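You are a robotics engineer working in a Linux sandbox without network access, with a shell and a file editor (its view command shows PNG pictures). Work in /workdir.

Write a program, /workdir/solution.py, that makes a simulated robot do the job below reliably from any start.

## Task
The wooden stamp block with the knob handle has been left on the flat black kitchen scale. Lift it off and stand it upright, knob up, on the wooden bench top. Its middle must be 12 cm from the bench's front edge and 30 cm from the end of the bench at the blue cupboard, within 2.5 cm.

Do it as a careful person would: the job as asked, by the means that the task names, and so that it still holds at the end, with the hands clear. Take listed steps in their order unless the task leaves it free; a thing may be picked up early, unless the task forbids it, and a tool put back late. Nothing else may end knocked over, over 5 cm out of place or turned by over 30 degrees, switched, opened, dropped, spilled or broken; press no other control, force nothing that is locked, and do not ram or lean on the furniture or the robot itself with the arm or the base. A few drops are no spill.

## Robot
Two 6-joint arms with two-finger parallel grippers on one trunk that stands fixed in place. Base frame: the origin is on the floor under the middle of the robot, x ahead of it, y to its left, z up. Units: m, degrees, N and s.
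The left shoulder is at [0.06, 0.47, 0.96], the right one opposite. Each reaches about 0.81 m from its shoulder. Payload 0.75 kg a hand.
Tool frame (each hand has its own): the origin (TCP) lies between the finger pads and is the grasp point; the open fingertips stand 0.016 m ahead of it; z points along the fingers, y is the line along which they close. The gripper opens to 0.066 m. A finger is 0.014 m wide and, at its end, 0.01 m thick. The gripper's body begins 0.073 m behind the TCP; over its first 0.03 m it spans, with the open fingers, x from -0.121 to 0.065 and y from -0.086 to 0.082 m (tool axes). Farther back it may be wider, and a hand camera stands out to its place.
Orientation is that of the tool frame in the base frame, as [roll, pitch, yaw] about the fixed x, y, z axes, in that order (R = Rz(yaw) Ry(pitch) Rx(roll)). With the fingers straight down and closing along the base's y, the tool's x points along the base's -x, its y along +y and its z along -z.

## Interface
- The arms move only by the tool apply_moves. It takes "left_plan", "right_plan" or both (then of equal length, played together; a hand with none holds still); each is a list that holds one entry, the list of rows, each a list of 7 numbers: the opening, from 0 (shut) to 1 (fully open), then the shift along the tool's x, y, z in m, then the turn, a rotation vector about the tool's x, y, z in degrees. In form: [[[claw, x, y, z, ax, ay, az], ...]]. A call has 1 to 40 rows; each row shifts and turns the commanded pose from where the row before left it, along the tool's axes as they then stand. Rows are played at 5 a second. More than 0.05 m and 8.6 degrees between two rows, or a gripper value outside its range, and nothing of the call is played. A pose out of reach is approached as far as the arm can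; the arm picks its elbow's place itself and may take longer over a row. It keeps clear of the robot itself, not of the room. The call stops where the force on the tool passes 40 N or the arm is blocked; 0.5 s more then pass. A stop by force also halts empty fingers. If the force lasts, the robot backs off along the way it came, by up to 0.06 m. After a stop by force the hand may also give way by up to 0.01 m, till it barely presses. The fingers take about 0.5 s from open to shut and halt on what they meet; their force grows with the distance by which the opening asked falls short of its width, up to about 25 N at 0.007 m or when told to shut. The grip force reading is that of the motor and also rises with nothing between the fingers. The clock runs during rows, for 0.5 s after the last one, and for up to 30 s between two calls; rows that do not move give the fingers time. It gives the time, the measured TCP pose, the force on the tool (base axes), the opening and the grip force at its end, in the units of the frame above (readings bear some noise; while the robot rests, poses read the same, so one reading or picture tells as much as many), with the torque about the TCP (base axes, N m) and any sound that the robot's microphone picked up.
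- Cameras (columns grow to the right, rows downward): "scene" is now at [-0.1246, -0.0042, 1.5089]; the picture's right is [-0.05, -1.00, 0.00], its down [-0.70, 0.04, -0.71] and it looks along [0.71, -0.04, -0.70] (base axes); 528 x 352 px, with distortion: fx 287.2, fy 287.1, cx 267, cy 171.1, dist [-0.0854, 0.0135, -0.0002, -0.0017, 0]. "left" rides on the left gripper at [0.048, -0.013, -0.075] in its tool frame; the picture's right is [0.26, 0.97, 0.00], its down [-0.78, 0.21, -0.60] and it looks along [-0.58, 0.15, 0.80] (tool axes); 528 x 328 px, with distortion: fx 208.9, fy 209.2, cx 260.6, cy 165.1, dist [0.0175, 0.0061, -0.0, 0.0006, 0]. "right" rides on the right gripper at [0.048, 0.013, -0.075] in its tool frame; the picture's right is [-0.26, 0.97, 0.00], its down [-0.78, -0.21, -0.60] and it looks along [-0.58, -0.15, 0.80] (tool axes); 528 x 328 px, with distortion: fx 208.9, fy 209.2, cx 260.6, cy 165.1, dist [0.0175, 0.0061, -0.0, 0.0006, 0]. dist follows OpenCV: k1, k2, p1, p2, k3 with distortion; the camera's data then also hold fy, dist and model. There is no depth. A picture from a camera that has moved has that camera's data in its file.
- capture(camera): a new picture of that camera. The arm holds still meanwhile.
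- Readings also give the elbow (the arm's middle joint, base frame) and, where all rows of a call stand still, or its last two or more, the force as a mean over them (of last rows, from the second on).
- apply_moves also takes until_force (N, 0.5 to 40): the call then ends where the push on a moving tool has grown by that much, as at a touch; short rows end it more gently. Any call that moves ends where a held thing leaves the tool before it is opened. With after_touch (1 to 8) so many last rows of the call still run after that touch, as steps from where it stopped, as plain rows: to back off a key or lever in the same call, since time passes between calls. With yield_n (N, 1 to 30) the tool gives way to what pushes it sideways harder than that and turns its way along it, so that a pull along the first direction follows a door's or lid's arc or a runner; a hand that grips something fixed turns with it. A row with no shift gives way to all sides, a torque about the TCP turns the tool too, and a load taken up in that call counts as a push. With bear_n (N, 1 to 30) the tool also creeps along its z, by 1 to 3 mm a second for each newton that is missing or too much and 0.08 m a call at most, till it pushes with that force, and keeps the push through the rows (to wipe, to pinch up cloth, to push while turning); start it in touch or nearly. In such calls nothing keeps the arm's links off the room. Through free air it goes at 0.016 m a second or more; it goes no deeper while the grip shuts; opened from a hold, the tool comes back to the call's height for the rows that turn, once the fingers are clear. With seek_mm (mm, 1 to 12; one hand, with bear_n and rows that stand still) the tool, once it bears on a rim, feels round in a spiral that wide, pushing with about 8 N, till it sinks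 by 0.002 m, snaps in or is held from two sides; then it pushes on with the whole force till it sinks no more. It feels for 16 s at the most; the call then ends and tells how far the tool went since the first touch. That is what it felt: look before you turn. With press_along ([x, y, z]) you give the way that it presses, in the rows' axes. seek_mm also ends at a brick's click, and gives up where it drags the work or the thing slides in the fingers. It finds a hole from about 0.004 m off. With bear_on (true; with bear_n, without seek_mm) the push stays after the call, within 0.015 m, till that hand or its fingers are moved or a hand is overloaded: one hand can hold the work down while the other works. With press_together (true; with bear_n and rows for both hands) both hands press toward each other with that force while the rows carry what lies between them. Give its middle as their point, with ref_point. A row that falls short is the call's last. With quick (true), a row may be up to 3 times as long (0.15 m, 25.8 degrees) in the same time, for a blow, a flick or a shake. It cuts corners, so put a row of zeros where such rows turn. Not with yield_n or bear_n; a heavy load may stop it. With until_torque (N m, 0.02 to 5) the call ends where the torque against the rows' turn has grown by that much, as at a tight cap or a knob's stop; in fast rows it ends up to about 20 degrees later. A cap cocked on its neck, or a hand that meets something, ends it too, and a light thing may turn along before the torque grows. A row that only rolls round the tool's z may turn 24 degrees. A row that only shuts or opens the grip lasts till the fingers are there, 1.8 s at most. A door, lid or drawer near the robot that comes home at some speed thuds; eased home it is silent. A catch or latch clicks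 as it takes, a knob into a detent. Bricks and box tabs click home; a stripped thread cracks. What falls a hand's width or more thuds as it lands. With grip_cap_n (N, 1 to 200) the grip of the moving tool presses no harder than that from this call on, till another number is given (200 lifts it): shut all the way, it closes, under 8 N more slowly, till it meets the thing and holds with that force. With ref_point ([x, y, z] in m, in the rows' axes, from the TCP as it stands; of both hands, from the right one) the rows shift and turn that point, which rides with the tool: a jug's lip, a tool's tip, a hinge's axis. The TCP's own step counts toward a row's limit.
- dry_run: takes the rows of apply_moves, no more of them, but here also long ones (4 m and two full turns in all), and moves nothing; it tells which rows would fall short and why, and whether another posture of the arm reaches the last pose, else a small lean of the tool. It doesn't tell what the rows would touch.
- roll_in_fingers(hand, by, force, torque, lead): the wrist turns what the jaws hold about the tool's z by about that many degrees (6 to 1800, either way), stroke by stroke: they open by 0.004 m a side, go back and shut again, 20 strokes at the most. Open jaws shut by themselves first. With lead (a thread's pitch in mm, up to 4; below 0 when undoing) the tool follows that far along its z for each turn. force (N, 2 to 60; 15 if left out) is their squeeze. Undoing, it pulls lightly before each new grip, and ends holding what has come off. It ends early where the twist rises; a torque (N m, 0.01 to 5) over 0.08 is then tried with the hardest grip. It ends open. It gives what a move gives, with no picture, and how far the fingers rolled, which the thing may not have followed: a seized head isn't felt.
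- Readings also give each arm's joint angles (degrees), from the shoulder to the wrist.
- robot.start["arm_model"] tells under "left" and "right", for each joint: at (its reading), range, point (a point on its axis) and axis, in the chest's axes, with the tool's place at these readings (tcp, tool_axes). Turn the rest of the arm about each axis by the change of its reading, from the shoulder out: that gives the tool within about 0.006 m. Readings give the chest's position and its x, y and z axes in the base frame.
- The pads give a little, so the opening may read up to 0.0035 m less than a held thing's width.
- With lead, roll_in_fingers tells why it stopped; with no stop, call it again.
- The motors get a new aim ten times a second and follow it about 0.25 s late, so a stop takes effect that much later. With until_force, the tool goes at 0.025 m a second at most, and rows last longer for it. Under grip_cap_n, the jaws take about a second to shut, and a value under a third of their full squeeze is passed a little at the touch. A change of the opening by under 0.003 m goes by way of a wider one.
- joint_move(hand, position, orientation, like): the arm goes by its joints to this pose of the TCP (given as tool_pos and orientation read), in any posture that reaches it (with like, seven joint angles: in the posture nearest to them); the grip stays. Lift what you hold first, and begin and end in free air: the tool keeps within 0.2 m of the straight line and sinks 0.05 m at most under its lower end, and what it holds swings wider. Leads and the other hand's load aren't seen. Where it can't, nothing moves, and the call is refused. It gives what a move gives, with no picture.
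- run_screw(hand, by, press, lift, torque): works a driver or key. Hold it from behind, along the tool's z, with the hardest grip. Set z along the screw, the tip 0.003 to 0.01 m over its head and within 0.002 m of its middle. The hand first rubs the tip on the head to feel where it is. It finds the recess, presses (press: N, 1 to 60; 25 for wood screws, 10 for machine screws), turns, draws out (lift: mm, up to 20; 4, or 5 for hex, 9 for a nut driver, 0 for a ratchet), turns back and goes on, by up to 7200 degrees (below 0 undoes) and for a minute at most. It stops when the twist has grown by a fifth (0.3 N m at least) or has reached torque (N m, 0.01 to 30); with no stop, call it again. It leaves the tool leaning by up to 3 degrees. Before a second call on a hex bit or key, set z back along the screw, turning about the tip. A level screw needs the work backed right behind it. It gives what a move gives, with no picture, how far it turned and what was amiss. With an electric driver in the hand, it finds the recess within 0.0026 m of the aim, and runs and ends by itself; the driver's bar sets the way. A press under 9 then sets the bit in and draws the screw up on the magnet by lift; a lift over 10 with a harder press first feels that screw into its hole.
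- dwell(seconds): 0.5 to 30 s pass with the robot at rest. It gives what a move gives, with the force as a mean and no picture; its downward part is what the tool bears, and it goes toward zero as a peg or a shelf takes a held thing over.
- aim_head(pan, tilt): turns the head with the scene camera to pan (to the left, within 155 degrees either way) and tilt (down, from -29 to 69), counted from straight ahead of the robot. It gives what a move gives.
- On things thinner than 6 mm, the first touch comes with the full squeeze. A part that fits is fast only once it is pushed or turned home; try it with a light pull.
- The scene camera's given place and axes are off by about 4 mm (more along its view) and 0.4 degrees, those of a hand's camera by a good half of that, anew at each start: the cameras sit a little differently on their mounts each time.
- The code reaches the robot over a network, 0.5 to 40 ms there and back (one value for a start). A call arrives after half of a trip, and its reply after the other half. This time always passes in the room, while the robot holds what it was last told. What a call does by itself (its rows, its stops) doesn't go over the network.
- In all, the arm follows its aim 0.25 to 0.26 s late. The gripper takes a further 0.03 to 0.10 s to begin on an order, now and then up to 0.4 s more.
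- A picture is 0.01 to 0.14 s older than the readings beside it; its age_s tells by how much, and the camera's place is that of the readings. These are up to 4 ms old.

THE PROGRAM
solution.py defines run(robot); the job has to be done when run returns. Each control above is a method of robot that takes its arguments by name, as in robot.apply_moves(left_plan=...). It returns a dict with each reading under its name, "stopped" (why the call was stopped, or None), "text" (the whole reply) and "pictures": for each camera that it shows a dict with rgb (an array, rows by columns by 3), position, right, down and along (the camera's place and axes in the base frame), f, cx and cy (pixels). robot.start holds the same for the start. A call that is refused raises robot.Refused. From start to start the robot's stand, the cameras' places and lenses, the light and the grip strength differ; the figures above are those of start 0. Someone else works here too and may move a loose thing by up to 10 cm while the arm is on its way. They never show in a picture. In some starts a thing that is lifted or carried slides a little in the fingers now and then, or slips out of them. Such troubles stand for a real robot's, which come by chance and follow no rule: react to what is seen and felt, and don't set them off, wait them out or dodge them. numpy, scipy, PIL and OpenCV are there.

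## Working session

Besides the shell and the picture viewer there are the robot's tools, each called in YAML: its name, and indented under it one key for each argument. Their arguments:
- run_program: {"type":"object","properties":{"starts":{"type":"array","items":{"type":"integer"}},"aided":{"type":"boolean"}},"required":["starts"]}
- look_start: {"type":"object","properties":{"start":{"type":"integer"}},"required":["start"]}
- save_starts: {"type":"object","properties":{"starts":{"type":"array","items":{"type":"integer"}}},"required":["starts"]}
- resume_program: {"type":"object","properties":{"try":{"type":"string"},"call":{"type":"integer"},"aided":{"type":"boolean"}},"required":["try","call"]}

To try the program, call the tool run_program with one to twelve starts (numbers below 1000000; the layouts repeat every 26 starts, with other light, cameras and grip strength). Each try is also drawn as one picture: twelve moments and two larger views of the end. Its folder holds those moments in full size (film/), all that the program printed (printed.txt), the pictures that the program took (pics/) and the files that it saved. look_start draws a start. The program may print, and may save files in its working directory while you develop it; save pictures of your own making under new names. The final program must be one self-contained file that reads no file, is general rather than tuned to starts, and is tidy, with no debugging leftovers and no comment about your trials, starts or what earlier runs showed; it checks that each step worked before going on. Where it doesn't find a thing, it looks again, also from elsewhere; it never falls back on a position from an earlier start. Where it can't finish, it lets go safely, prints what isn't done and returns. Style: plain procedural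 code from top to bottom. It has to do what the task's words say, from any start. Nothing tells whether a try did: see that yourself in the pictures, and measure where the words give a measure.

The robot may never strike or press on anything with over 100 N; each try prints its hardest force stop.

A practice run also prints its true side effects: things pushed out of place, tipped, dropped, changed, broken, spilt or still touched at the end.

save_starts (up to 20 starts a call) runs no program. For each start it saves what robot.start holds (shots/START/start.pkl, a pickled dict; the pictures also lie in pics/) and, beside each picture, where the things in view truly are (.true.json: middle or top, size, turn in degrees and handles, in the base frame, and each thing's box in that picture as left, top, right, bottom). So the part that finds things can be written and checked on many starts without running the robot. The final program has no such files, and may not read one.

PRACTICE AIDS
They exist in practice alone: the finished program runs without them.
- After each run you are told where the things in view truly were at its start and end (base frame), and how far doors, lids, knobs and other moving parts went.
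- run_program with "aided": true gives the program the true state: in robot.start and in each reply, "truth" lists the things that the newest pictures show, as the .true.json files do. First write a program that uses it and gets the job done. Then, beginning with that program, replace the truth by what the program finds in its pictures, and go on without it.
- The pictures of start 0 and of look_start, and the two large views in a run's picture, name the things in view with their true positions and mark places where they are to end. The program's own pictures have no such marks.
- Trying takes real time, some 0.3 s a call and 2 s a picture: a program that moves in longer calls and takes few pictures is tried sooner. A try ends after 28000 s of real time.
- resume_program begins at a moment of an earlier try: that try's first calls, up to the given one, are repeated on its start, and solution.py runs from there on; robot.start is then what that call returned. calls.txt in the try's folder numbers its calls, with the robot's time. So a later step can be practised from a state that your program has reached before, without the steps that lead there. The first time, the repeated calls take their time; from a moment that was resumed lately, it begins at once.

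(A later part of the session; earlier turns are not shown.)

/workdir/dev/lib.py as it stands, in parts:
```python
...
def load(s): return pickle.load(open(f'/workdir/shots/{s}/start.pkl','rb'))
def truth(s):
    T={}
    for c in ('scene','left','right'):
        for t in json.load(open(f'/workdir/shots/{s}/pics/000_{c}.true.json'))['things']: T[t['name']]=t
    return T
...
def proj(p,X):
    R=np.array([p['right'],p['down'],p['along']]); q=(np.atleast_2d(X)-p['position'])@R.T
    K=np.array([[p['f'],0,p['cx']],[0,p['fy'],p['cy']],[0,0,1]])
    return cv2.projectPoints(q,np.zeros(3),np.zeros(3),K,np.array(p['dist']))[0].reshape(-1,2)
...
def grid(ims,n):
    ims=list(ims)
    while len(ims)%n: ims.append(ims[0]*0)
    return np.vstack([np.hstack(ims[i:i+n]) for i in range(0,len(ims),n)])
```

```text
carry 19.1 at [0.4783 0.0166 0.9869] err [-0.0023  0.0046 -0.0113] F [-13.9, 15.7, -4.5] w 0.0291 32.8 None | knob [0.476, 0.015, 0.986] rel [-0.002 -0.002 -0.001] -16.0 1 []
carry 20.5 at [ 0.4663 -0.0458  0.9812] err [-0.0017  0.0042 -0.0148] F [-15.6, 20.8, -4.5] w 0.0291 32.3 None | knob [0.464, -0.047, 0.981] rel [-0.002 -0.001 -0.   ] -20.0 1 []
low 21.6 at [ 0.467  -0.0481  0.9641] err [-0.001   0.0019 -0.0089] F [2.2, -2.6, 5.7] w 0.0291 32.4 None | knob [0.464, -0.05, 0.963] rel [-0.003 -0.002 -0.001] -20.0 1 []
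touch 23.1 at [ 0.4667 -0.0473  0.962 ] err [-0.0013  0.0027  0.021 ] F [-11.5, 15.4, -4.2] w 0.029 32.7 stopped in row 5 (left hand): the force on the tool changed by as much as was asked; the commanded pose now lies on the row's line, as far along as the tool got | knob [0.464, -0.049, 0.962] rel [-0.003 -0.002  0.   ] -20.0 2 []
, -0.1, 179.9]
right_contact_force: [1.3, -0.3, 0.4]
right_ft_torque: [0.13, -0.02, 0.05]
right_gripper_width: 0.0662
right_grasp_force: 0.0
right_joint angles: [22.8, -33.7, 0.0, 109.4, 0.5, 104.2, 22.9]
right_elbow: [-0.0463, -0.5139, 1.2401]
left joints allow a turn about the tool's z of: [170.0, -170.0]
chest position: [0.0001, -0.0, 0.9599]
chest axes: [[1.0, 0.0, 0.0], [0.0, 1.0, 0.0], [0.0, 0.0, 1.0]]
head pan, tilt: [0.1, 48.0]
stopped in row 5 (left hand): the force on the tool changed by as much as was asked; the commanded pose now lies on the row's line, as far along as the tool got
open 24.4 at [ 0.4663 -0.0501  0.9637] err [-0.0004 -0.0028  0.0017] F [5.5, -8.1, 3.9] w 0.0657 0.1 None | knob [0.464, -0.047, 0.961] rel [-0.002  0.003 -0.003] -20.0 0 []
back 25.7 at [ 0.4416 -0.0159  1.0027] err [ 0.0027 -0.004  -0.0129] F [13.4, -19.1, 1.3] w 0.0657 0.0 None | knob [0.464, -0.047, 0.961] rel [ 0.022 -0.031 -0.042] -20.0 0 []
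parkL 29.5 at [0.3035 0.4183 1.1216] err [ 0.0035 -0.0017  0.0016] F [6.0, -2.4, 0.9] w 0.0657 0.2 None | knob [0.464, -0.047, 0.961] rel [ 0.161 -0.465 -0.161] -20.0 0 []

start 10: the program ran to its end; ended at 28 s after 26 calls; force stops 0; side effects: none; picture: runs/005_start10/film.png
truly, at the start (base frame, m): rubber stamp middle [0.462, 0.2, 0.957], turned 0.0 degrees; packing bench top top [0.619, 0.4, 0.9], turned -90.0 degrees; kitchen scale tare button middle [0.358, 0.145, 0.919], slid to -0.0 (shut 0.0, open 0.002); kitchen scale middle [0.444, 0.2, 0.909], turned -90.0 degrees; lot card middle [0.384, 0.43, 0.901], turned -90.0 degrees; large sizing ring middle [0.66, 0.136, 0.949], turned 0.0 degrees; lot card middle [0.394, 0.58, 0.901], turned -86.0 degrees; marker pen middle [0.674, 0.3, 0.909], turned -82.0 degrees; right packing bench drawer middle [0.492, 0.071, 0.778], slid to 0.0 (shut 0.0, open 0.415); small onion middle [0.657, -0.094, 0.938], turned 0.0 degrees; ink pad middle [0.584, 0.54, 0.908], turned 0.0 degrees; onion middle [0.666, -0.024, 0.941], turned 0.0 degrees; onion middle [0.664, -0.191, 0.939], turned 0.0 degrees
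truly, at the end (base frame, m): rubber stamp middle [0.424, -0.035, 0.939], turned -21.0 degrees; packing bench top top [0.619, 0.4, 0.9], turned -90.0 degrees; lot card middle [0.384, 0.43, 0.901], turned -90.0 degrees; lot card middle [0.394, 0.58, 0.901], turned -86.0 degrees; kitchen scale middle [0.444, 0.2, 0.909], turned -90.0 degrees; ink pad middle [0.584, 0.54, 0.908], turned 0.0 degrees; marker pen middle [0.674, 0.3, 0.909], turned -82.0 degrees
truly, parts that move: kitchen scale tare button slides from 0 (shut) to 2 (open) mm: -0 at the start, -0 to -0 on the way, -0 at the end; right packing bench drawer slides from 0 (shut) to 415 (open) mm: 0 at the start, 0 to 0 on the way, 0 at the end
ift 13.2 at [0.4657 0.1956 0.9926] err [-0.0016  0.0005 -0.0168] F [0.1, 0.3, -10.0] w 0.0295 32.8 None | knob [0.467, 0.205, 0.991] rel [ 0.001  0.009 -0.002] 1.0 1 []
carry 14.5 at [0.454  0.1377 0.9994] err [-0.001   0.0039  0.0009] F [-11.9, 10.4, -2.0] w 0.0295 33.5 None | knob [0.456, 0.148, 0.998] rel [ 0.002  0.01  -0.001] -5.0 1 []
carry 15.8 at [0.4416 0.0739 0.9979] err [-0.001   0.0013  0.0002] F [-12.0, 13.5, -4.2] w 0.0295 33.0 None | knob [0.445, 0.086, 0.996] rel [ 0.003  0.012 -0.002] -11.0 1 []
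carry 17.2 at [0.4293 0.014  0.9964] err [-0.001   0.0027 -0.0004] F [-9.5, 14.5, -2.5] w 0.0295 33.3 None | knob [0.433, 0.027, 0.995] rel [ 0.004  0.013 -0.001] -16.0 0 []
carry 18.5 at [ 0.4197 -0.0468  0.9954] err [ 0.0017  0.0032 -0.0006] F [-11.6, 19.6, -4.7] w 0.0295 33.0 None | knob [0.425, -0.034, 0.994] rel [ 0.005  0.013 -0.001] -20.0 1 []
low 19.7 at [ 0.4206 -0.0489  0.9779] err [0.0026 0.0011 0.0049] F [2.6, -2.7, 6.4] w 0.0295 33.2 None | knob [0.426, -0.036, 0.976] rel [ 0.005  0.013 -0.002] -21.0 1 []
touch 22.5 at [ 0.419  -0.048   0.9628] err [0.001  0.002  0.0218] F [-7.0, 9.7, -3.0] w 0.0295 33.6 stopped in row 11 (left hand): the force on the tool changed by as much as was asked; the commanded pose now lies on the row's line, as far along as the tool got | knob [0.424, -0.035, 0.961] rel [ 0.005  0.013 -0.002] -21.0 0 []
3, 179.8]
right_contact_force: [1.2, -1.6, -0.4]
right_ft_torque: [0.13, -0.07, 0.0]
right_gripper_width: 0.0661
right_grasp_force: 0.1
right_joint angles: [23.0, -33.4, 0.0, 108.8, 0.5, 104.8, 23.3]
right_elbow: [-0.0438, -0.5167, 1.2414]
left joints allow a turn about the tool's z of: [170.0, -170.0]
chest position: [-0.0001, 0.0001, 0.9599]
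chest axes: [[1.0, 0.0, 0.0], [0.0, 1.0, 0.0], [0.0, 0.0, 1.0]]
head pan, tilt: [-0.1, 47.9]
stopped in row 11 (left hand): the force on the tool changed by as much as was asked; the commanded pose now lies on the row's line, as far along as the tool got
open 23.2 at [ 0.4175 -0.0478  0.9659] err [-0.0015  0.0002  0.0031] F [-11.7, 16.8, -3.6] w 0.0661 0.1 None | knob [0.424, -0.035, 0.961] rel [ 0.007  0.013 -0.005] -21.0 0 []
back 24.5 at [ 0.3941 -0.0158  1.0056] err [ 0.0006 -0.0049 -0.0108] F [12.4, -18.2, 1.1] w 0.0661 0.1 None | knob [0.424, -0.035, 0.961] rel [ 0.03  -0.019 -0.045] -21.0 0 []
parkL 28.3 at [0.2986 0.4193 1.1221] err [-0.0014 -0.0007  0.0021] F [3.0, -0.5, -8.4] w 0.0661 0.1 None | knob [0.424, -0.035, 0.961] rel [ 0.125 -0.454 -0.161] -21.0 0 []

start 11: the program ran to its end; ended at 28 s after 26 calls; force stops 0; side effects: none; picture: runs/005_start11/film.png
truly, at the start (base frame, m): rubber stamp middle [0.462, 0.2, 0.957], turned 0.0 degrees; packing bench top top [0.619, 0.4, 0.9], turned -90.0 degrees; lot card middle [0.394, 0.58, 0.901], turned -86.0 degrees; kitchen scale tare button middle [0.358, 0.145, 0.919], slid to -0.0 (shut 0.0, open 0.002); microfibre cloth middle [0.485, 0.969, 0.903]; kitchen scale middle [0.444, 0.2, 0.909], turned -90.0 degrees; left packing bench drawer middle [0.492, 0.729, 0.778], slid to 0.0 (shut 0.0, open 0.415); lot card middle [0.384, 0.43, 0.901], turned -90.0 degrees; right packing bench drawer middle [0.492, 0.071, 0.778], slid to 0.0 (shut 0.0, open 0.415); small onion middle [0.657, -0.094, 0.938], turned 0.0 degrees; onion middle [0.666, -0.024, 0.941], turned 0.0 degrees; onion middle [0.664, -0.191, 0.939], turned 0.0 degrees; scrubbing brush middle [0.674, 0.733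, 0.942], turned -90.0 degrees; ink pad middle [0.584, 0.54, 0.908], turned 0.0 degrees; large sizing ring middle [0.66, 0.136, 0.949], turned 0.0 degrees; onion middle [0.716, -0.143, 0.942], turned 0.0 degrees
truly, at the end (base frame, m): rubber stamp middle [0.417, -0.047, 0.939], turned -21.0 degrees; packing bench top top [0.619, 0.4, 0.9], turned -90.0 degrees; lot card middle [0.384, 0.43, 0.901], turned -90.0 degrees; lot card middle [0.394, 0.58, 0.901], turned -86.0 degrees; kitchen scale middle [0.444, 0.2, 0.909], turned -90.0 degrees; kitchen scale tare button middle [0.358, 0.145, 0.919], slid to -0.0 (shut 0.0, open 0.002); ink pad middle [0.584, 0.54, 0.908], turned 0.0 degrees; marker pen middle [0.674, 0.3, 0.909], turned -82.0 degrees
truly, parts that move: kitchen scale tare button slides from 0 (shut) to 2 (open) mm: -0 at the start, -0 to -0 on the way, -0 at the end; left packing bench drawer slides from 0 (shut) to 415 (open) mm: 0 at the start, 0 to 0 on the way, 0 at the end; right packing bench drawer slides from 0 (shut) to 415 (open) mm: 0 at the start, 0 to 0 on the way, 0 at the end
[]
lift 14.3 at [0.4644 0.2002 0.9898] err [-0.0013  0.0031 -0.0265] F [1.1, -1.8, -11.8] w 0.0291 32.7 None | knob [0.464, 0.2, 0.991] rel [-0.    -0.     0.001] 0.0 2 []
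carry 15.7 at [0.4525 0.1402 0.9934] err [-0.0013  0.0049 -0.0103] F [-12.0, 11.6, -1.9] w 0.0291 32.4 None | knob [0.452, 0.14, 0.994] rel [-0.001 -0.     0.001] -6.0 0 []
carry 17.0 at [0.442  0.078  0.9898] err [ 0.0002  0.0044 -0.0113] F [-11.6, 13.5, -4.1] w 0.0291 32.3 None | knob [0.441, 0.078, 0.991] rel [-0.001  0.     0.001] -12.0 0 []
carry 18.4 at [0.4302 0.0162 0.9865] err [ 0.0003  0.0044 -0.0121] F [-8.6, 12.2, -0.9] w 0.0291 32.2 None | knob [0.429, 0.017, 0.988] rel [-0.001  0.001  0.001] -17.0 0 []
carry 19.7 at [ 0.4186 -0.0464  0.9822] err [ 0.0006  0.0036 -0.0138] F [-13.7, 20.1, -4.5] w 0.0291 32.2 None | knob [0.418, -0.046, 0.984] rel [-0.001  0.     0.002] -21.0 0 []
low 20.8 at [ 0.4196 -0.0487  0.9644] err [ 0.0016  0.0013 -0.0086] F [1.4, -2.9, 6.0] w 0.0291 32.6 None | knob [0.419, -0.048, 0.966] rel [-0.001  0.001  0.002] -21.0 0 []
touch 22.2 at [ 0.4188 -0.0476  0.9597] err [0.0008 0.0024 0.0187] F [-7.8, 12.1, -3.3] w 0.0291 32.2 stopped in row 4 (left hand): the force on the tool changed by as much as was asked; the commanded pose now lies on the row's line, as far along as the tool got | knob [0.418, -0.047, 0.961] rel [-0.001  0.001  0.001] -21.0 1 []
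 -0.2, 179.7]
right_contact_force: [1.2, -1.5, -0.4]
right_ft_torque: [0.09, -0.01, 0.04]
right_gripper_width: 0.0659
right_grasp_force: 0.1
right_joint angles: [22.1, -33.7, 0.0, 109.2, 0.9, 104.4, 22.5]
right_elbow: [-0.0474, -0.5128, 1.2435]
left joints allow a turn about the tool's z of: [170.0, -170.0]
chest position: [-0.0001, -0.0, 0.96]
chest axes: [[1.0, 0.0, 0.0], [0.0, 1.0, 0.0], [0.0, 0.0, 1.0]]
head pan, tilt: [-0.1, 48.0]
stopped in row 4 (left hand): the force on the tool changed by as much as was asked; the commanded pose now lies on the row's line, as far along as the tool got
open 23.4 at [ 0.4193 -0.0489  0.9572] err [ 0.0005 -0.0013 -0.0025] F [8.5, -13.5, 3.1] w 0.066 0.1 None | knob [0.417, -0.047, 0.961] rel [-0.002  0.002  0.004] -21.0 0 []
back 24.7 at [ 0.3944 -0.0146  1.0025] err [ 0.0011 -0.0041 -0.0108] F [12.1, -18.5, 1.0] w 0.066 0.0 None | knob [0.417, -0.047, 0.961] rel [ 0.023 -0.032 -0.041] -21.0 0 []
parkL 28.4 at [0.3027 0.4199 1.1152] err [ 0.0027 -0.0001 -0.0048] F [2.3, -1.7, -9.8] w 0.066 0.1 None | knob [0.417, -0.047, 0.961] rel [ 0.114 -0.467 -0.154] -21.0 0 []

start 12: the program ran to its end; ended at 28 s after 26 calls; force stops 0; side effects: none; picture: runs/005_start12/film.png
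truly, at the start (base frame, m): rubber stamp middle [0.462, 0.2, 0.957], turned 0.0 degrees; packing bench top top [0.619, 0.4, 0.9], turned -90.0 degrees; kitchen scale tare button middle [0.358, 0.145, 0.919], slid to -0.0 (shut 0.0, open 0.002); lot card middle [0.394, 0.58, 0.901], turned -86.0 degrees; microfibre cloth middle [0.485, 0.969, 0.903]; kitchen scale middle [0.444, 0.2, 0.909], turned -90.0 degrees; left packing bench drawer middle [0.492, 0.729, 0.778], slid to 0.0 (shut 0.0, open 0.415); lot card middle [0.384, 0.43, 0.901], turned -90.0 degrees; right packing bench drawer middle [0.492, 0.071, 0.778], slid to 0.0 (shut 0.0, open 0.415); small onion middle [0.657, -0.094, 0.938], turned 0.0 degrees; onion middle [0.666, -0.024, 0.941], turned 0.0 degrees; scrubbing brush middle [0.674, 0.733, 0.942], turned -90.0 degrees; ink pad middle [0.584, 0.54, 0.908], turned 0.0 degrees; onion middle [0.664, -0.191, 0.939], turned 0.0 degrees; large sizing ring middle [0.66, 0.136, 0.949], turned 0.0 degrees
truly, at the end (base frame, m): rubber stamp middle [0.419, -0.045, 0.939], turned -22.0 degrees; packing bench top top [0.619, 0.4, 0.9], turned -90.0 degrees; lot card middle [0.384, 0.43, 0.901], turned -90.0 degrees; lot card middle [0.394, 0.58, 0.901], turned -86.0 degrees; kitchen scale middle [0.444, 0.2, 0.909], turned -90.0 degrees; kitchen scale tare button middle [0.358, 0.145, 0.919], slid to -0.0 (shut 0.0, open 0.002); ink pad middle [0.584, 0.54, 0.908], turned 0.0 degrees; marker pen middle [0.674, 0.3, 0.909], turned -82.0 degrees
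truly, parts that move: kitchen scale tare button slides from 0 (shut) to 2 (open) mm: -0 at the start, -0 to -0 on the way, -0 at the end; left packing bench drawer slides from 0 (shut) to 415 (open) mm: 0 at the start, 0 to 0 on the way, 0 at the end; right packing bench drawer slides from 0 (shut) to 415 (open) mm: 0 at the start, 0 to 0 on the way, 0 at the end
l [0. 0. 0.] 0.0 1 []
lift 13.8 at [0.4654 0.1997 0.9924] err [-0.0018  0.0027 -0.0238] F [-0.5, 1.1, -10.5] w 0.0298 26.9 None | knob [0.466, 0.201, 0.993] rel [0.001 0.001 0.001] 0.0 1 []
carry 15.1 at [0.4517 0.1392 0.9937] err [-0.0032  0.0039 -0.0099] F [-11.2, 9.7, -2.6] w 0.0298 27.3 None | knob [0.452, 0.141, 0.994] rel [0.    0.002 0.   ] -6.0 0 []
carry 16.4 at [0.441  0.0785 0.9908] err [-0.0016  0.005  -0.0103] F [-11.2, 12.9, -5.6] w 0.0298 26.7 None | knob [0.441, 0.08, 0.992] rel [0.    0.002 0.001] -12.0 0 []
carry 17.7 at [0.4289 0.0166 0.9854] err [-0.0014  0.0048 -0.0131] F [-12.2, 15.1, -4.6] w 0.0298 26.7 None | knob [0.429, 0.018, 0.986] rel [0.    0.001 0.001] -17.0 0 []
carry 19.1 at [ 0.4173 -0.0456  0.9805] err [-0.0007  0.0044 -0.0155] F [-12.3, 19.2, -5.7] w 0.0298 27.3 None | knob [0.418, -0.043, 0.982] rel [0.001 0.003 0.001] -21.0 0 []
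low 20.3 at [ 0.4182 -0.0474  0.9633] err [ 0.0002  0.0026 -0.0097] F [3.0, -3.6, 5.5] w 0.0298 26.9 None | knob [0.419, -0.045, 0.964] rel [0.001 0.002 0.001] -21.0 1 []
touch 22.0 at [ 0.4183 -0.047   0.9602] err [0.0003 0.003  0.0192] F [-9.1, 13.6, -4.0] w 0.0298 27.2 stopped in row 6 (left hand): the force on the tool changed by as much as was asked; the commanded pose now lies on the row's line, as far along as the tool got | knob [0.419, -0.045, 0.961] rel [0.001 0.002 0.001] -22.0 1 []
.4, -0.2, 180.0]
right_contact_force: [0.8, -1.0, 0.3]
right_ft_torque: [0.11, 0.0, 0.07]
right_gripper_width: 0.0662
right_grasp_force: 0.0
right_joint angles: [22.7, -33.9, 0.0, 109.3, 0.7, 104.6, 22.8]
right_elbow: [-0.0483, -0.5162, 1.2409]
left joints allow a turn about the tool's z of: [170.0, -170.0]
chest position: [-0.0001, 0.0, 0.9601]
chest axes: [[1.0, 0.0, 0.0], [0.0, 1.0, 0.0], [0.0, 0.0, 1.0]]
head pan, tilt: [0.0, 48.1]
stopped in row 6 (left hand): the force on the tool changed by as much as was asked; the commanded pose now lies on the row's line, as far along as the tool got
open 23.2 at [ 0.4172 -0.0485  0.9601] err [-0.0011 -0.0015 -0.0001] F [7.1, -12.2, 4.1] w 0.0658 0.0 None | knob [0.419, -0.045, 0.961] rel [0.002 0.004 0.001] -22.0 0 []
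back 24.5 at [ 0.3947 -0.0138  1.0054] err [ 0.0019 -0.0039 -0.0084] F [11.6, -17.4, 1.2] w 0.0658 0.1 None | knob [0.419, -0.045, 0.961] rel [ 0.024 -0.031 -0.044] -22.0 0 []
parkL 28.3 at [0.2996 0.4208 1.1176] err [-0.0004  0.0008 -0.0024] F [0.4, -0.2, -9.3] w 0.0658 0.0 None | knob [0.419, -0.045, 0.961] rel [ 0.119 -0.466 -0.157] -22.0 0 []
```

```bash
cd /workdir/dev; ls ../runs/005_start1; cat > m6.py <<'E'
from lib import *
ims=[];ims2=[]
for s in range(1,13):
    L=pickle.load(open(f'../runs/005_start{s}/log.pkl','rb'))
    D={l['tag']:l for l in L}
    print(s,[ (t,D[t]['stamp']['handles'][0]) for t in ('survey','far','near','at')])
    ims.append(np.hstack([D[t]['pic']['rgb'][0:200,170:350,::-1] for t in ('far','near','over','back')]))
    p=D['end']['pic'];u=proj(p,D['end']['stamp']['centre'])[0].astype(int)
    ims2.append(cv2.resize(p['rgb'][u[1]-25:u[1]+25,u[0]-20:u[0]+20,::-1],None,fx=3,fy=3,interpolation=cv2.INTER_CUBIC))
cv2.imwrite('v.png',np.vstack([grid(ims,2),grid(ims2,12)]))
E
python3 m6.py
```

```text
calls.txt
film
film.png
log.pkl
pics
printed.txt
solution.py
1 [('survey', [0.512, 0.2, 0.979]), ('far', [0.512, 0.2, 0.979]), ('near', [0.512, 0.2, 0.979]), ('at', [0.512, 0.2, 0.979])]
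2 [('survey', [0.462, 0.2, 0.979]), ('far', [0.462, 0.2, 0.979]), ('near', [0.462, 0.2, 0.979]), ('at', [0.462, 0.2, 0.979])]
3 [('survey', [0.462, 0.15, 0.979]), ('far', [0.462, 0.15, 0.979]), ('near', [0.462, 0.15, 0.979]), ('at', [0.462, 0.15, 0.979])]
4 [('survey', [0.512, 0.2, 0.979]), ('far', [0.512, 0.2, 0.979]), ('near', [0.512, 0.2, 0.979]), ('at', [0.512, 0.2, 0.979])]
5 [('survey', [0.462, 0.2, 0.979]), ('far', [0.462, 0.2, 0.979]), ('near', [0.462, 0.2, 0.979]), ('at', [0.462, 0.2, 0.979])]
6 [('survey', [0.462, 0.15, 0.979]), ('far', [0.462, 0.15, 0.979]), ('near', [0.462, 0.15, 0.979]), ('at', [0.462, 0.15, 0.979])]
7 [('survey', [0.512, 0.2, 0.979]), ('far', [0.512, 0.2, 0.979]), ('near', [0.512, 0.2, 0.979]), ('at', [0.512, 0.2, 0.979])]
8 [('survey', [0.462, 0.2, 0.979]), ('far', [0.462, 0.2, 0.979]), ('near', [0.462, 0.2, 0.979]), ('at', [0.462, 0.2, 0.979])]
9 [('survey', [0.512, 0.2, 0.979]), ('far', [0.512, 0.2, 0.979]), ('near', [0.512, 0.2, 0.979]), ('at', [0.512, 0.2, 0.979])]
10 [('survey', [0.462, 0.2, 0.979]), ('far', [0.462, 0.2, 0.979]), ('near', [0.462, 0.2, 0.979]), ('at', [0.462, 0.2, 0.979])]
11 [('survey', [0.462, 0.2, 0.979]), ('far', [0.462, 0.2, 0.979]), ('near', [0.462, 0.2, 0.979]), ('at', [0.462, 0.2, 0.979])]
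12 [('survey', [0.462, 0.2, 0.979]), ('far', [0.462, 0.2, 0.979]), ('near', [0.462, 0.2, 0.979]), ('at', [0.462, 0.2, 0.979])]
```

View /workdir/dev/v.png

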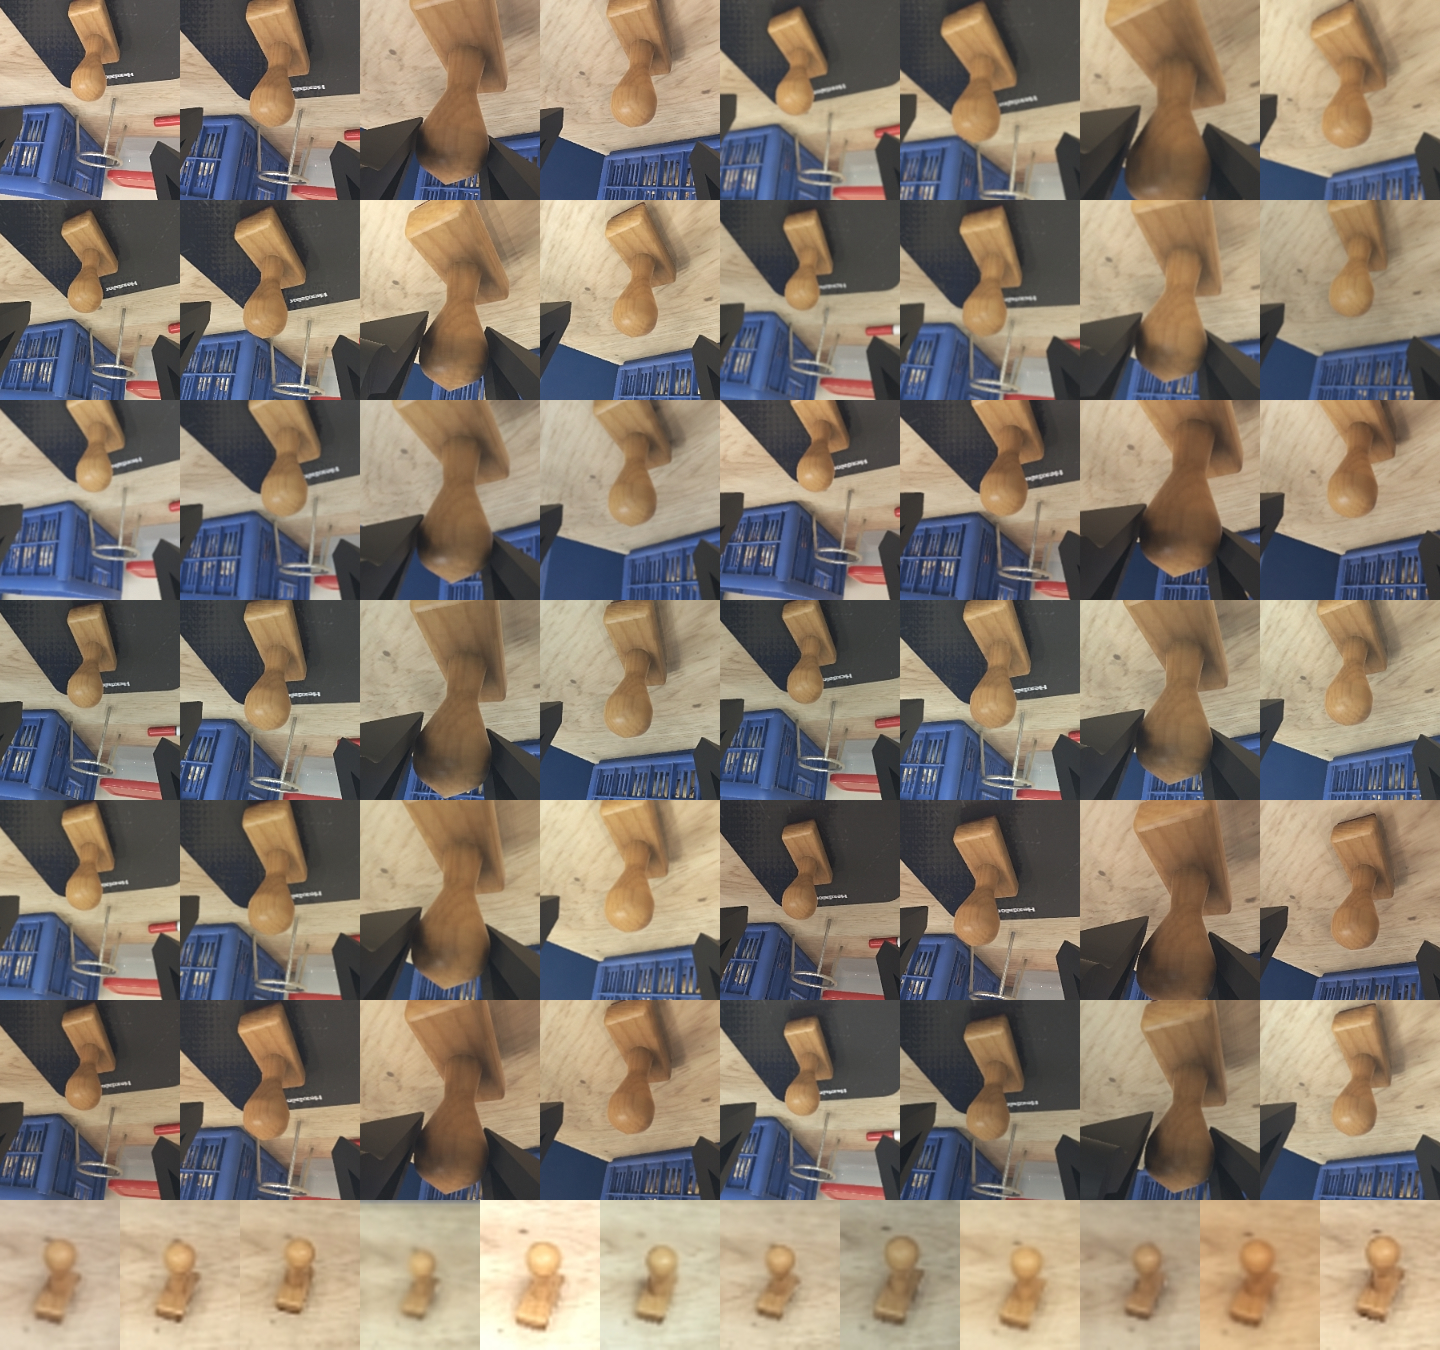

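```bash
cd /workdir/dev; cat > m7.py <<'E'
from lib import *
def benchcol(p,b):
    xs=np.arange(0.0,0.3,0.006)+b[0]-.31; ys=np.arange(0.02,0.75,0.006)+b[1]-.75
    X,Y=np.meshgrid(xs,ys);P=np.c_[X.ravel(),Y.ravel(),np.full(X.size,.9)]
    q=(P-p['position'])@np.array([p['right'],p['down'],p['along']]).T
    ok=(q[:,2]>0.02)&(np.abs(q[:,0]/q[:,2])<1.4)&(np.abs(q[:,1]/q[:,2])<.9)
    uv=proj(p,P[ok]).round().astype(int);h,w=p['rgb'].shape[:2]
    uv=uv[(uv[:,0]>=0)&(uv[:,0]<w)&(uv[:,1]>=0)&(uv[:,1]<h)]
    c=p['rgb'][uv[:,1],uv[:,0]].astype(float)
    c=c[(c[:,0]>c[:,2])]
    c=c[c[:,1]>0.8*np.percentile(c[:,1],85)]
    return np.median(c,0)
ims=[];ims2=[];ims3=[]
for s in (2,5,6,8,10,11):
    L=pickle.load(open(f'../runs/005_start{s}/log.pkl','rb'))
    D={l['tag']:l for l in L}; b=truth(s)['packing bench top']['top']
    row=[]
    for t in ('near','over','back','end','survey'):
        p=D[t]['pic']; ref=benchcol(p,b); n=cv2.GaussianBlur(p['rgb'].astype(np.float32),(0,0),0.7)/ref
        f=(n[...,0]-n[...,2])/(n[...,0]+n[...,2]+0.3)
        k=proj(p,D[t]['stamp']['handles'][0])[0].astype(int)
        c=n[k[1]-2:k[1]+3,k[0]-2:k[0]+3].mean((0,1))
        print(s,t,ref,c.round(2),f[k[1]-2:k[1]+3,k[0]-2:k[0]+3].mean().round(2),end=' | ')
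        v=cv2.applyColorMap(np.clip((f+.05)/.35*255,0,255).astype(np.uint8),cv2.COLORMAP_TURBO)
        if t in('end','survey'): row.append(cv2.resize(v[80:200,150:350],(333,200),interpolation=cv2.INTER_NEAREST))
        else: row.append(v[0:200,120:420])
    print()
    ims.append(np.hstack(row))
cv2.imwrite('v.png',np.vstack(ims))
E
python3 m7.py
```

```text
2 near [219. 198. 162.] [0.76 0.63 0.49] 0.18 | 2 over [202. 184. 152.] [0.63 0.51 0.4 ] 0.17 | 2 back [204. 185. 152.] [0.76 0.6  0.46] 0.2 | 2 end [211. 190. 159.] [1.04 0.93 0.77] 0.13 | 2 survey [208. 188. 157.] [0.94 0.8  0.66] 0.15 | 
5 near [192. 180. 158.] [0.97 0.85 0.69] 0.15 | 5 over [188. 176. 155.] [0.26 0.24 0.24] 0.02 | 5 back [185. 174. 153.] [1.01 0.89 0.72] 0.15 | 5 end [255. 240. 208.] [1.   0.93 0.78] 0.1 | 5 survey [255. 245. 214.] [0.99 0.89 0.73] 0.13 | 
6 near [202. 182. 153.] [0.95 0.82 0.65] 0.16 | 6 over [193. 173. 146.] [0.27 0.25 0.26] 0.01 | 6 back [190. 171. 144.] [1.03 0.91 0.73] 0.14 | 6 end [209. 202. 173.] [1.02 0.92 0.77] 0.12 | 6 survey [212. 205. 177.] [0.98 0.87 0.72] 0.13 | 
8 near [205. 192. 161.] [0.97 0.87 0.75] 0.11 | 8 over [195. 185. 156.] [0.53 0.45 0.39] 0.11 | 8 back [196. 185. 157.] [0.99 0.87 0.74] 0.13 | 8 end [167. 161. 139.] [1.04 0.9  0.74] 0.14 | 8 survey [163. 157. 135.] [0.94 0.8  0.67] 0.14 | 
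10 near [202. 177. 146.] [0.68 0.56 0.46] 0.15 | 10 over [188. 165. 137.] [0.64 0.52 0.43] 0.15 | 10 back [186. 163. 135.] [0.74 0.6  0.48] 0.17 | 10 end [182. 165. 138.] [1.01 0.88 0.74] 0.13 | 10 survey [194. 177. 150.] [0.92 0.82 0.7 ] 0.12 | 
11 near [211. 184. 146.] [0.84 0.72 0.62] 0.12 | 11 over [197. 173. 138.] [0.49 0.43 0.41] 0.07 | 11 back [191. 167. 133.] [0.9  0.77 0.66] 0.13 | 11 end [204. 169. 126.] [1.   0.86 0.73] 0.13 | 11 survey [202. 168. 125.] [0.93 0.78 0.66] 0.14 | 
```

View /workdir/dev/v.png

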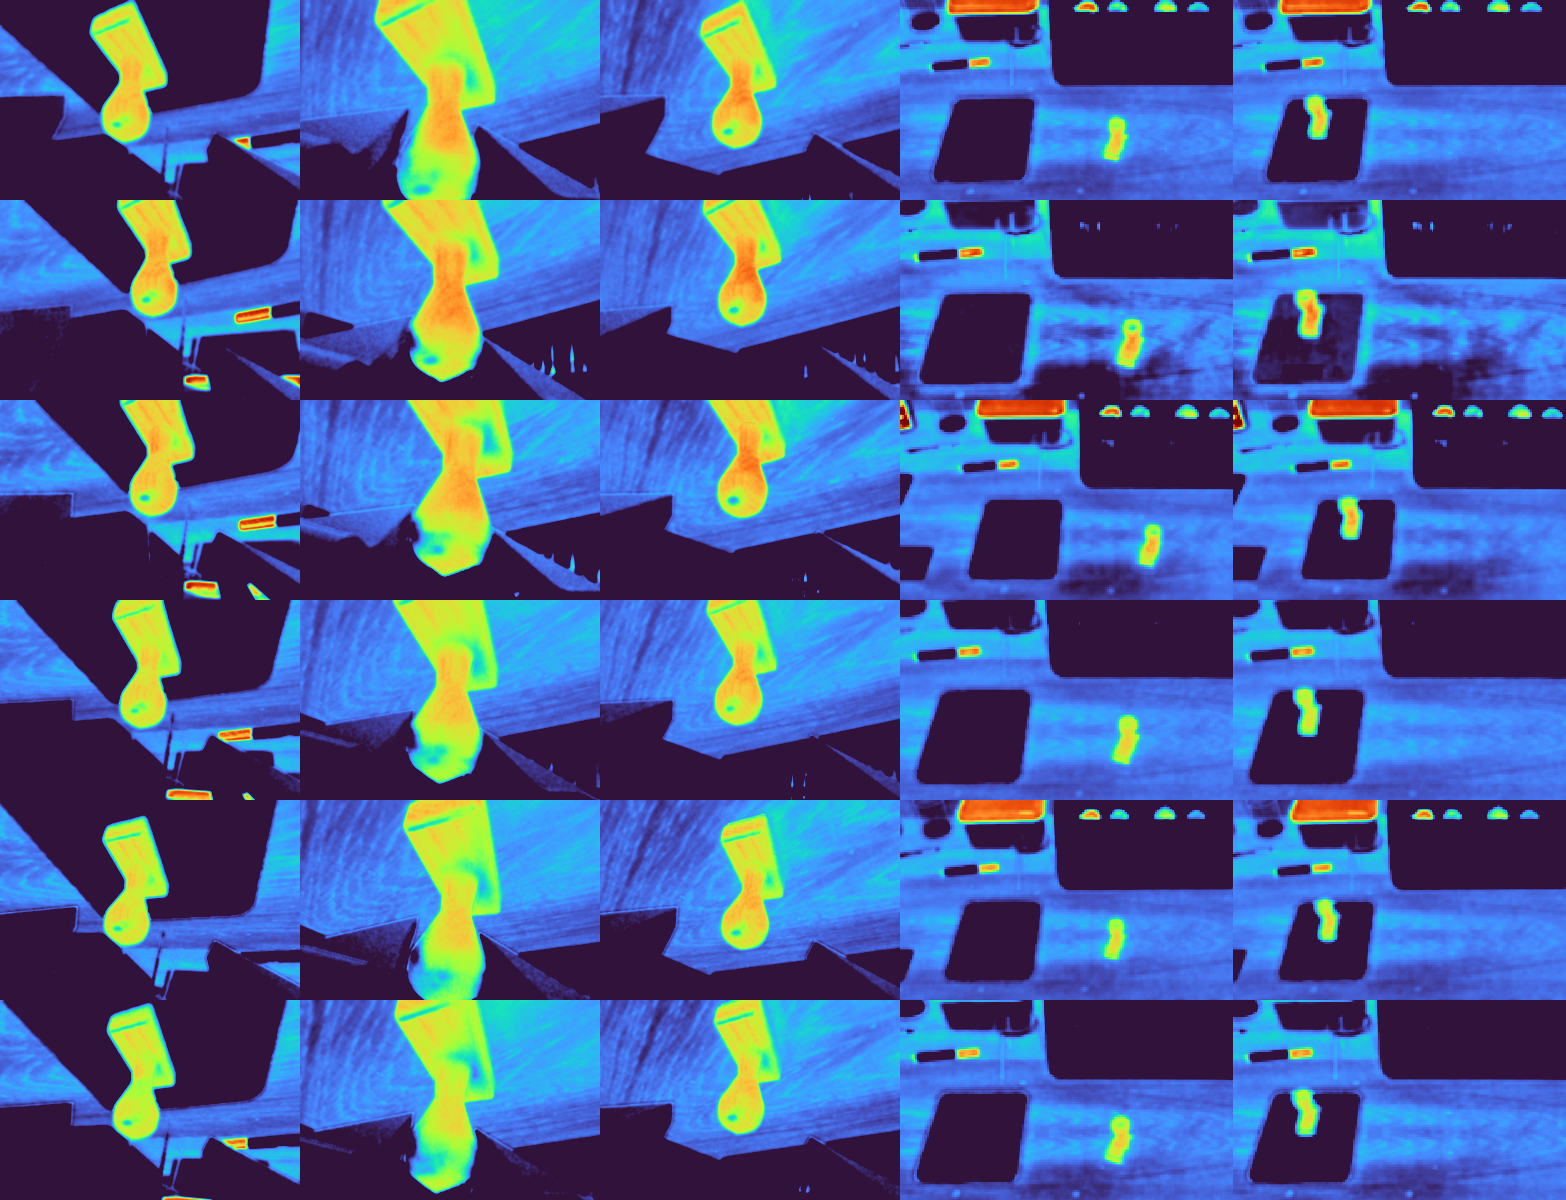

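```bash
cd /workdir/dev; cat > m8.py <<'E'
from lib import *
from scipy.optimize import least_squares
exec(open('m7.py').read().split('ims=[];')[0])
def ring(h,r,n=16):
    a=np.arange(n)*2*np.pi/n; return np.c_[r*np.cos(a),r*np.sin(a),np.full(n,h)]
def parts(s):
    L,W,z0,z1,rn0,rn1,hn,r1,hk,r2,r3=s
    blk=np.array([[a*L/2,b*W/2,z] for a in(-1,1) for b in(-1,1) for z in(z0,z1)])
    neck=np.vstack([ring(z1,rn0),ring(hn,rn1)])
    pear=np.vstack([ring(hn,rn1),ring(.056,r1),ring(hk,.016),ring(.071,r2),ring(.075,r3),[[0,0,.078]]])
    return [blk,neck,pear]
def sd(P,p,xy,t,R):
    C=np.array([p['right'],p['down'],p['along']]);out=np.full(len(xy),9.)
    for pts in P:
        q=(pts@R.T+t-p['position'])@C.T; q=q[:,:2]/q[:,2:]
        h=q[cv2.convexHull(q.astype(np.float32),returnPoints=False).ravel()]
        e=np.roll(h,-1,0)-h; n=np.c_[e[:,1],-e[:,0]]/np.linalg.norm(e,axis=1)[:,None]
        out=np.minimum(out,(xy@n.T-(n*h).sum(1)).max(1))
    return out*p['f']
data=[]
for s,t in [(2,'near'),(3,'near'),(3,'back'),(3,'far'),(10,'near'),(12,'back'),(12,'near'),(1,'near'),(3,'over'),(10,'over')]:
    D={l['tag']:l for l in pickle.load(open(f'../runs/005_start{s}/log.pkl','rb'))}
    p=D[t]['pic'];b=truth(s)['packing bench top']['top']
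    n=cv2.GaussianBlur(p['rgb'].astype(np.float32),(0,0),0.7)/benchcol(p,b)
    f=(n[...,0]-n[...,2])/(n[...,0]+n[...,2]+0.3); m=np.clip((f-.095)/.06+.5,0,1)
    k,lab,st,_=cv2.connectedComponentsWithStats((m>.5).astype(np.uint8)); i=1+np.argmax(st[1:,4]*(np.abs(st[1:,0]-240)<50))
    bl=(lab==i).astype(np.uint8); band=cv2.dilate(bl,np.ones((9,9)))&~cv2.erode(bl,np.ones((9,9)))
    if t=='over': band[100:]=0
    v,u=np.nonzero(band); v,u=v[::2],u[::2]
    K=np.array([[p['f'],0,p['cx']],[0,p['fy'],p['cy']],[0,0,1]])
    xy=cv2.undistortPoints(np.c_[u,v].astype(float)[:,None],K,np.array(p['dist']))[:,0]
    S=D[t]['stamp']; data.append((p,xy,m[v,u],np.array(S['centre'])-[0,0,.039],S['yaw'],bl))
s0=np.array([.062,.026,.004,.022,.008,.007,.04,.0135,.064,.012,.007])
def res(x,full=False):
    P=parts(x[:11]);o=[]
    for i,(p,xy,m,t,yaw,_) in enumerate(data):
        y=x[11+6*i:17+6*i]; R=(Ro.from_rotvec(y[3:]*20)*Ro.from_euler('z',yaw,degrees=True)).as_matrix()
        o.append(np.clip(.5-sd(P,p,xy,t+y[:3],R)/(w),0,1)-m)
    return np.concatenate(o)
x=np.r_[s0,np.zeros(6*len(data))]
for w in (20,8,3):
    fix=w>10
    if fix: x[11:]=least_squares(lambda y:res(np.r_[s0,y]),x[11:],x_scale=.001,diff_step=None,max_nfev=15).x
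    else: x=least_squares(res,x,x_scale=.001,max_nfev=20).x
    print(w,x[:11],np.sqrt(np.mean(res(x)**2)))
print(x[11:].reshape(-1,6)*[1,1,1,1146,1146,1146])
ims=[]
for i,(p,xy,m,t,yaw,_) in enumerate(data):
    y=x[11+6*i:17+6*i]; R=(Ro.from_rotvec(y[3:]*20)*Ro.from_euler('z',yaw,degrees=True)).as_matrix()
    im=cv2.resize(p['rgb'][:200,200:330,::-1],None,fx=2,fy=2,interpolation=cv2.INTER_CUBIC)
    for pts in parts(x[:11]):
        h=cv2.convexHull(((proj(p,pts@R.T+t+y[:3])-[200,0]+.25)*2).round().astype(np.int32)); cv2.polylines(im,[h],True,(0,255,0),1)
    ims.append(im)
cv2.imwrite('v.png',grid(ims,5))
E
time python3 m8.py
```

```text
20 [0.062  0.026  0.004  0.022  0.008  0.007  0.04   0.0135 0.064  0.012  0.007 ] 0.35601739252011666
8 [ 0.064   0.0299 -0.0041  0.0084  0.0121  0.0068  0.0301  0.0162  0.0657  0.0128  0.0068] 0.2596719706721932
3 [ 0.0642  0.0295 -0.0023  0.01    0.0106  0.0069  0.0315  0.0164  0.0659  0.0127  0.0064] 0.20309393316603644
[[ 0.0029 -0.0143  0.0092 -6.6495 -2.1998  3.513 ]
 [ 0.0147 -0.0109 -0.0082 -2.1496 -0.8475  2.5714]
 [ 0.0087 -0.0135 -0.008  -2.454  -0.9318  2.8405]
 [ 0.019  -0.0119 -0.0115 -1.7558 -0.5132  2.6324]
 [ 0.016  -0.0142  0.0061 -1.72   -4.4013 -1.3961]
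 [ 0.0128 -0.0123 -0.0045 -1.8509 -2.032  -2.6817]
 [ 0.0217 -0.0092 -0.0103 -0.2951 -1.1794 -2.7955]
 [ 0.0105 -0.0044 -0.0088 -1.0917  1.1537  1.5912]
 [ 0.0042 -0.0087 -0.0012  0.8967  3.1762  0.598 ]
 [ 0.0005 -0.0134  0.0115 -2.3801 -0.1187 -3.0676]]
real	1m19.401s
user	1m23.879s
sys	0m0.719s
```

View /workdir/dev/v.png

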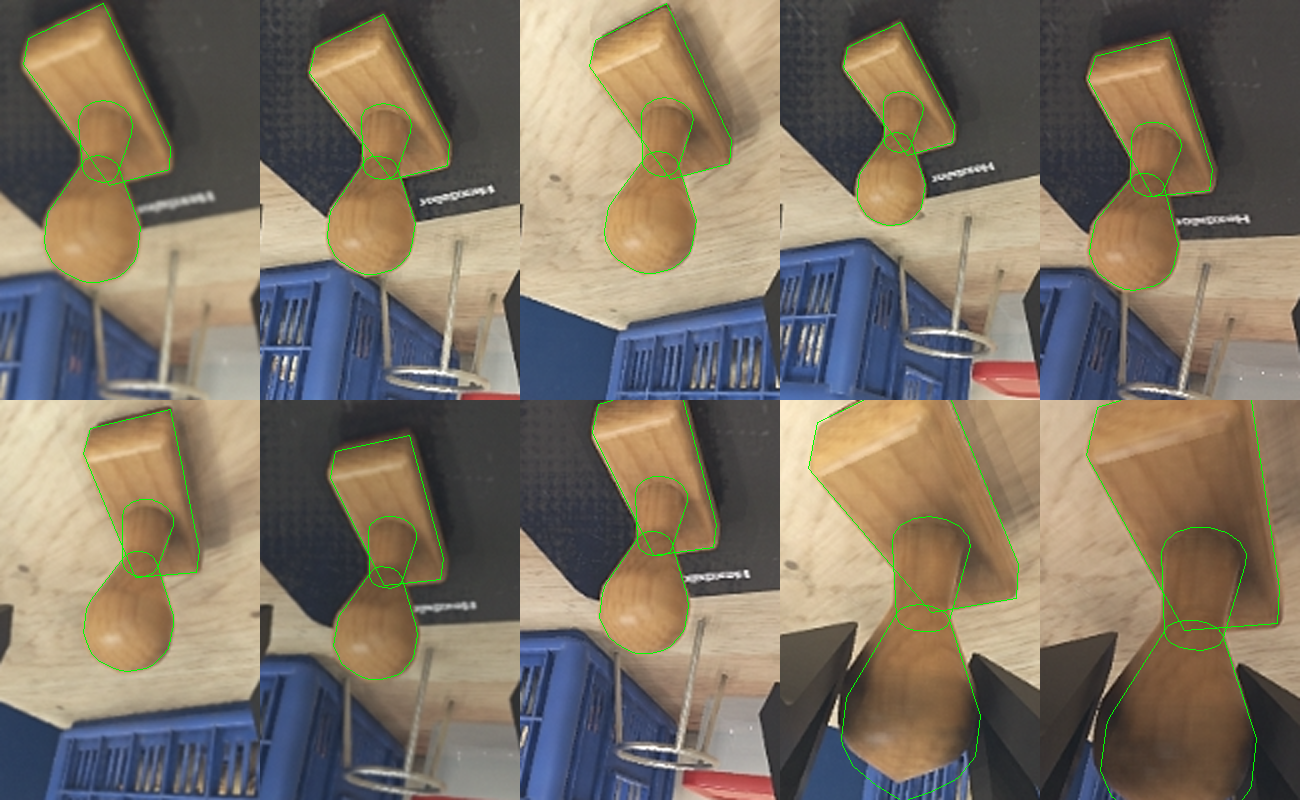

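```bash
cd /workdir/dev; export OMP_NUM_THREADS=1 OPENBLAS_NUM_THREADS=1; cat > m9.py <<'E'
from lib import *
from scipy.optimize import least_squares
src=open('m8.py').read()
exec(src.split('data=[]')[0])
def parts(s):
    L,W,z0,z1,rn0,rn1,hn,r1,h1,r2,h2,r3,h3,top=s
    blk=np.array([[a*L/2,b*W/2,z] for a in(-1,1) for b in(-1,1) for z in(z0,z1)])
    neck=np.vstack([ring(z1,rn0),ring(hn,rn1)])
    pear=np.vstack([ring(hn,rn1),ring(h1,r1),ring(h2,r2),ring(h3,r3),[[0,0,top]]])
    return [blk,neck,pear]
data=[];SS=(2,3,10,12,1,8)
for j,s in enumerate(SS):
  D={l['tag']:l for l in pickle.load(open(f'../runs/005_start{s}/log.pkl','rb'))}
  for t in ('far','near','at'):
    p=D[t]['pic'];b=truth(s)['packing bench top']['top']
    n=cv2.GaussianBlur(p['rgb'].astype(np.float32),(0,0),0.7)/benchcol(p,b)
    f=(n[...,0]-n[...,2])/(n[...,0]+n[...,2]+0.3); m=np.clip((f-.085)/.06+.5,0,1)
    k,lab,st,_=cv2.connectedComponentsWithStats((m>.5).astype(np.uint8)); i=1+np.argmax(st[1:,4]*(np.abs(st[1:,0]-230)<60))
    bl=(lab==i).astype(np.uint8); band=cv2.dilate(bl,np.ones((7,7)))&~cv2.erode(bl,np.ones((7,7)))
    v,u=np.nonzero(band); v,u=v[::4],u[::4]
    K=np.array([[p['f'],0,p['cx']],[0,p['fy'],p['cy']],[0,0,1]])
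    xy=cv2.undistortPoints(np.c_[u,v].astype(float)[:,None],K,np.array(p['dist']))[:,0]
    S=D[t]['stamp']; data.append((p,xy,m[v,u],np.array(S['centre'])-[0,0,.039],S['yaw'],j,np.array(D[t]['read']['left_tool_pos'])))
s0=np.array([.06,.0275,.004,.016,.009,.0065,.036,.014,.055,.0155,.064,.011,.073,.078]);N=len(s0)
def cam(p,tcp,y):
    E=Ro.from_rotvec(y[3:]*20).as_matrix(); q=dict(p)
    for a in('right','down','along'): q[a]=E@p[a]
    q['position']=tcp+y[:3]+E@(p['position']-tcp); return q
def res(x):
    P=parts(x[:N]);o=[]
    for p,xy,m,t,yaw,j,tcp in data:
        o.append(np.clip(.5-sd(P,cam(p,tcp,x[N+6*j:N+6+6*j]),xy,t,Ro.from_euler('z',yaw,degrees=True).as_matrix())/w,0,1)-m)
    return np.concatenate(o+[[(x[N-1]-.078)*3000]])
x=np.r_[s0,np.zeros(6*len(SS))]
for w in (30,10,3):
    if w>20: x[N:]=least_squares(lambda y:res(np.r_[s0,y]),x[N:],x_scale=.001,max_nfev=15).x
    else: x=least_squares(res,x,x_scale=.001,max_nfev=25).x
    print(w,x[:N],np.sqrt(np.mean(res(x)**2)))
print(x[N:].reshape(-1,6)*[1,1,1,1146,1146,1146])
ims=[]
for p,xy,m,t,yaw,j,tcp in data[:12]:
    R=Ro.from_euler('z',yaw,degrees=True).as_matrix(); q=cam(p,tcp,x[N+6*j:N+6+6*j])
    im=cv2.resize(p['rgb'][:220,200:330,::-1],None,fx=2,fy=2,interpolation=cv2.INTER_CUBIC)
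    for pts in parts(x[:N]):
        h=cv2.convexHull(((proj(q,pts@R.T+t)-[200,0]+.25)*2).round().astype(np.int32)); cv2.polylines(im,[h],True,(0,255,0),1)
    ims.append(im)
cv2.imwrite('v.png',grid(ims,6))
E
time python3 m9.py
```

```text
30 [0.06   0.0275 0.004  0.016  0.009  0.0065 0.036  0.014  0.055  0.0155 0.064  0.011  0.073  0.078 ] 0.3877794013157192
10 [0.0593 0.0273 0.0067 0.0173 0.0085 0.0068 0.0376 0.0148 0.0589 0.0144 0.0673 0.0111 0.0723 0.078 ] 0.29269169769448533
3 [0.0595 0.0274 0.0064 0.0171 0.0086 0.0066 0.0372 0.0151 0.0589 0.0144 0.0678 0.0109 0.0725 0.078 ] 0.20249116896182856
[[ 0.01   -0.0009 -0.0096  5.9855  0.6666 -1.6264]
 [-0.002   0.0032  0.0039  0.9847  0.0537 -2.9286]
 [ 0.0027  0.0046 -0.0077  0.9119  3.9903  0.5815]
 [-0.007  -0.0013  0.0038  0.3679  1.0713  3.5293]
 [-0.0018 -0.0001  0.0025  0.2868 -1.9603 -2.3079]
 [ 0.0001 -0.0079  0.0012  3.0392 -1.9041  1.6035]]
real	0m34.539s
user	0m33.981s
sys	0m0.333s
```

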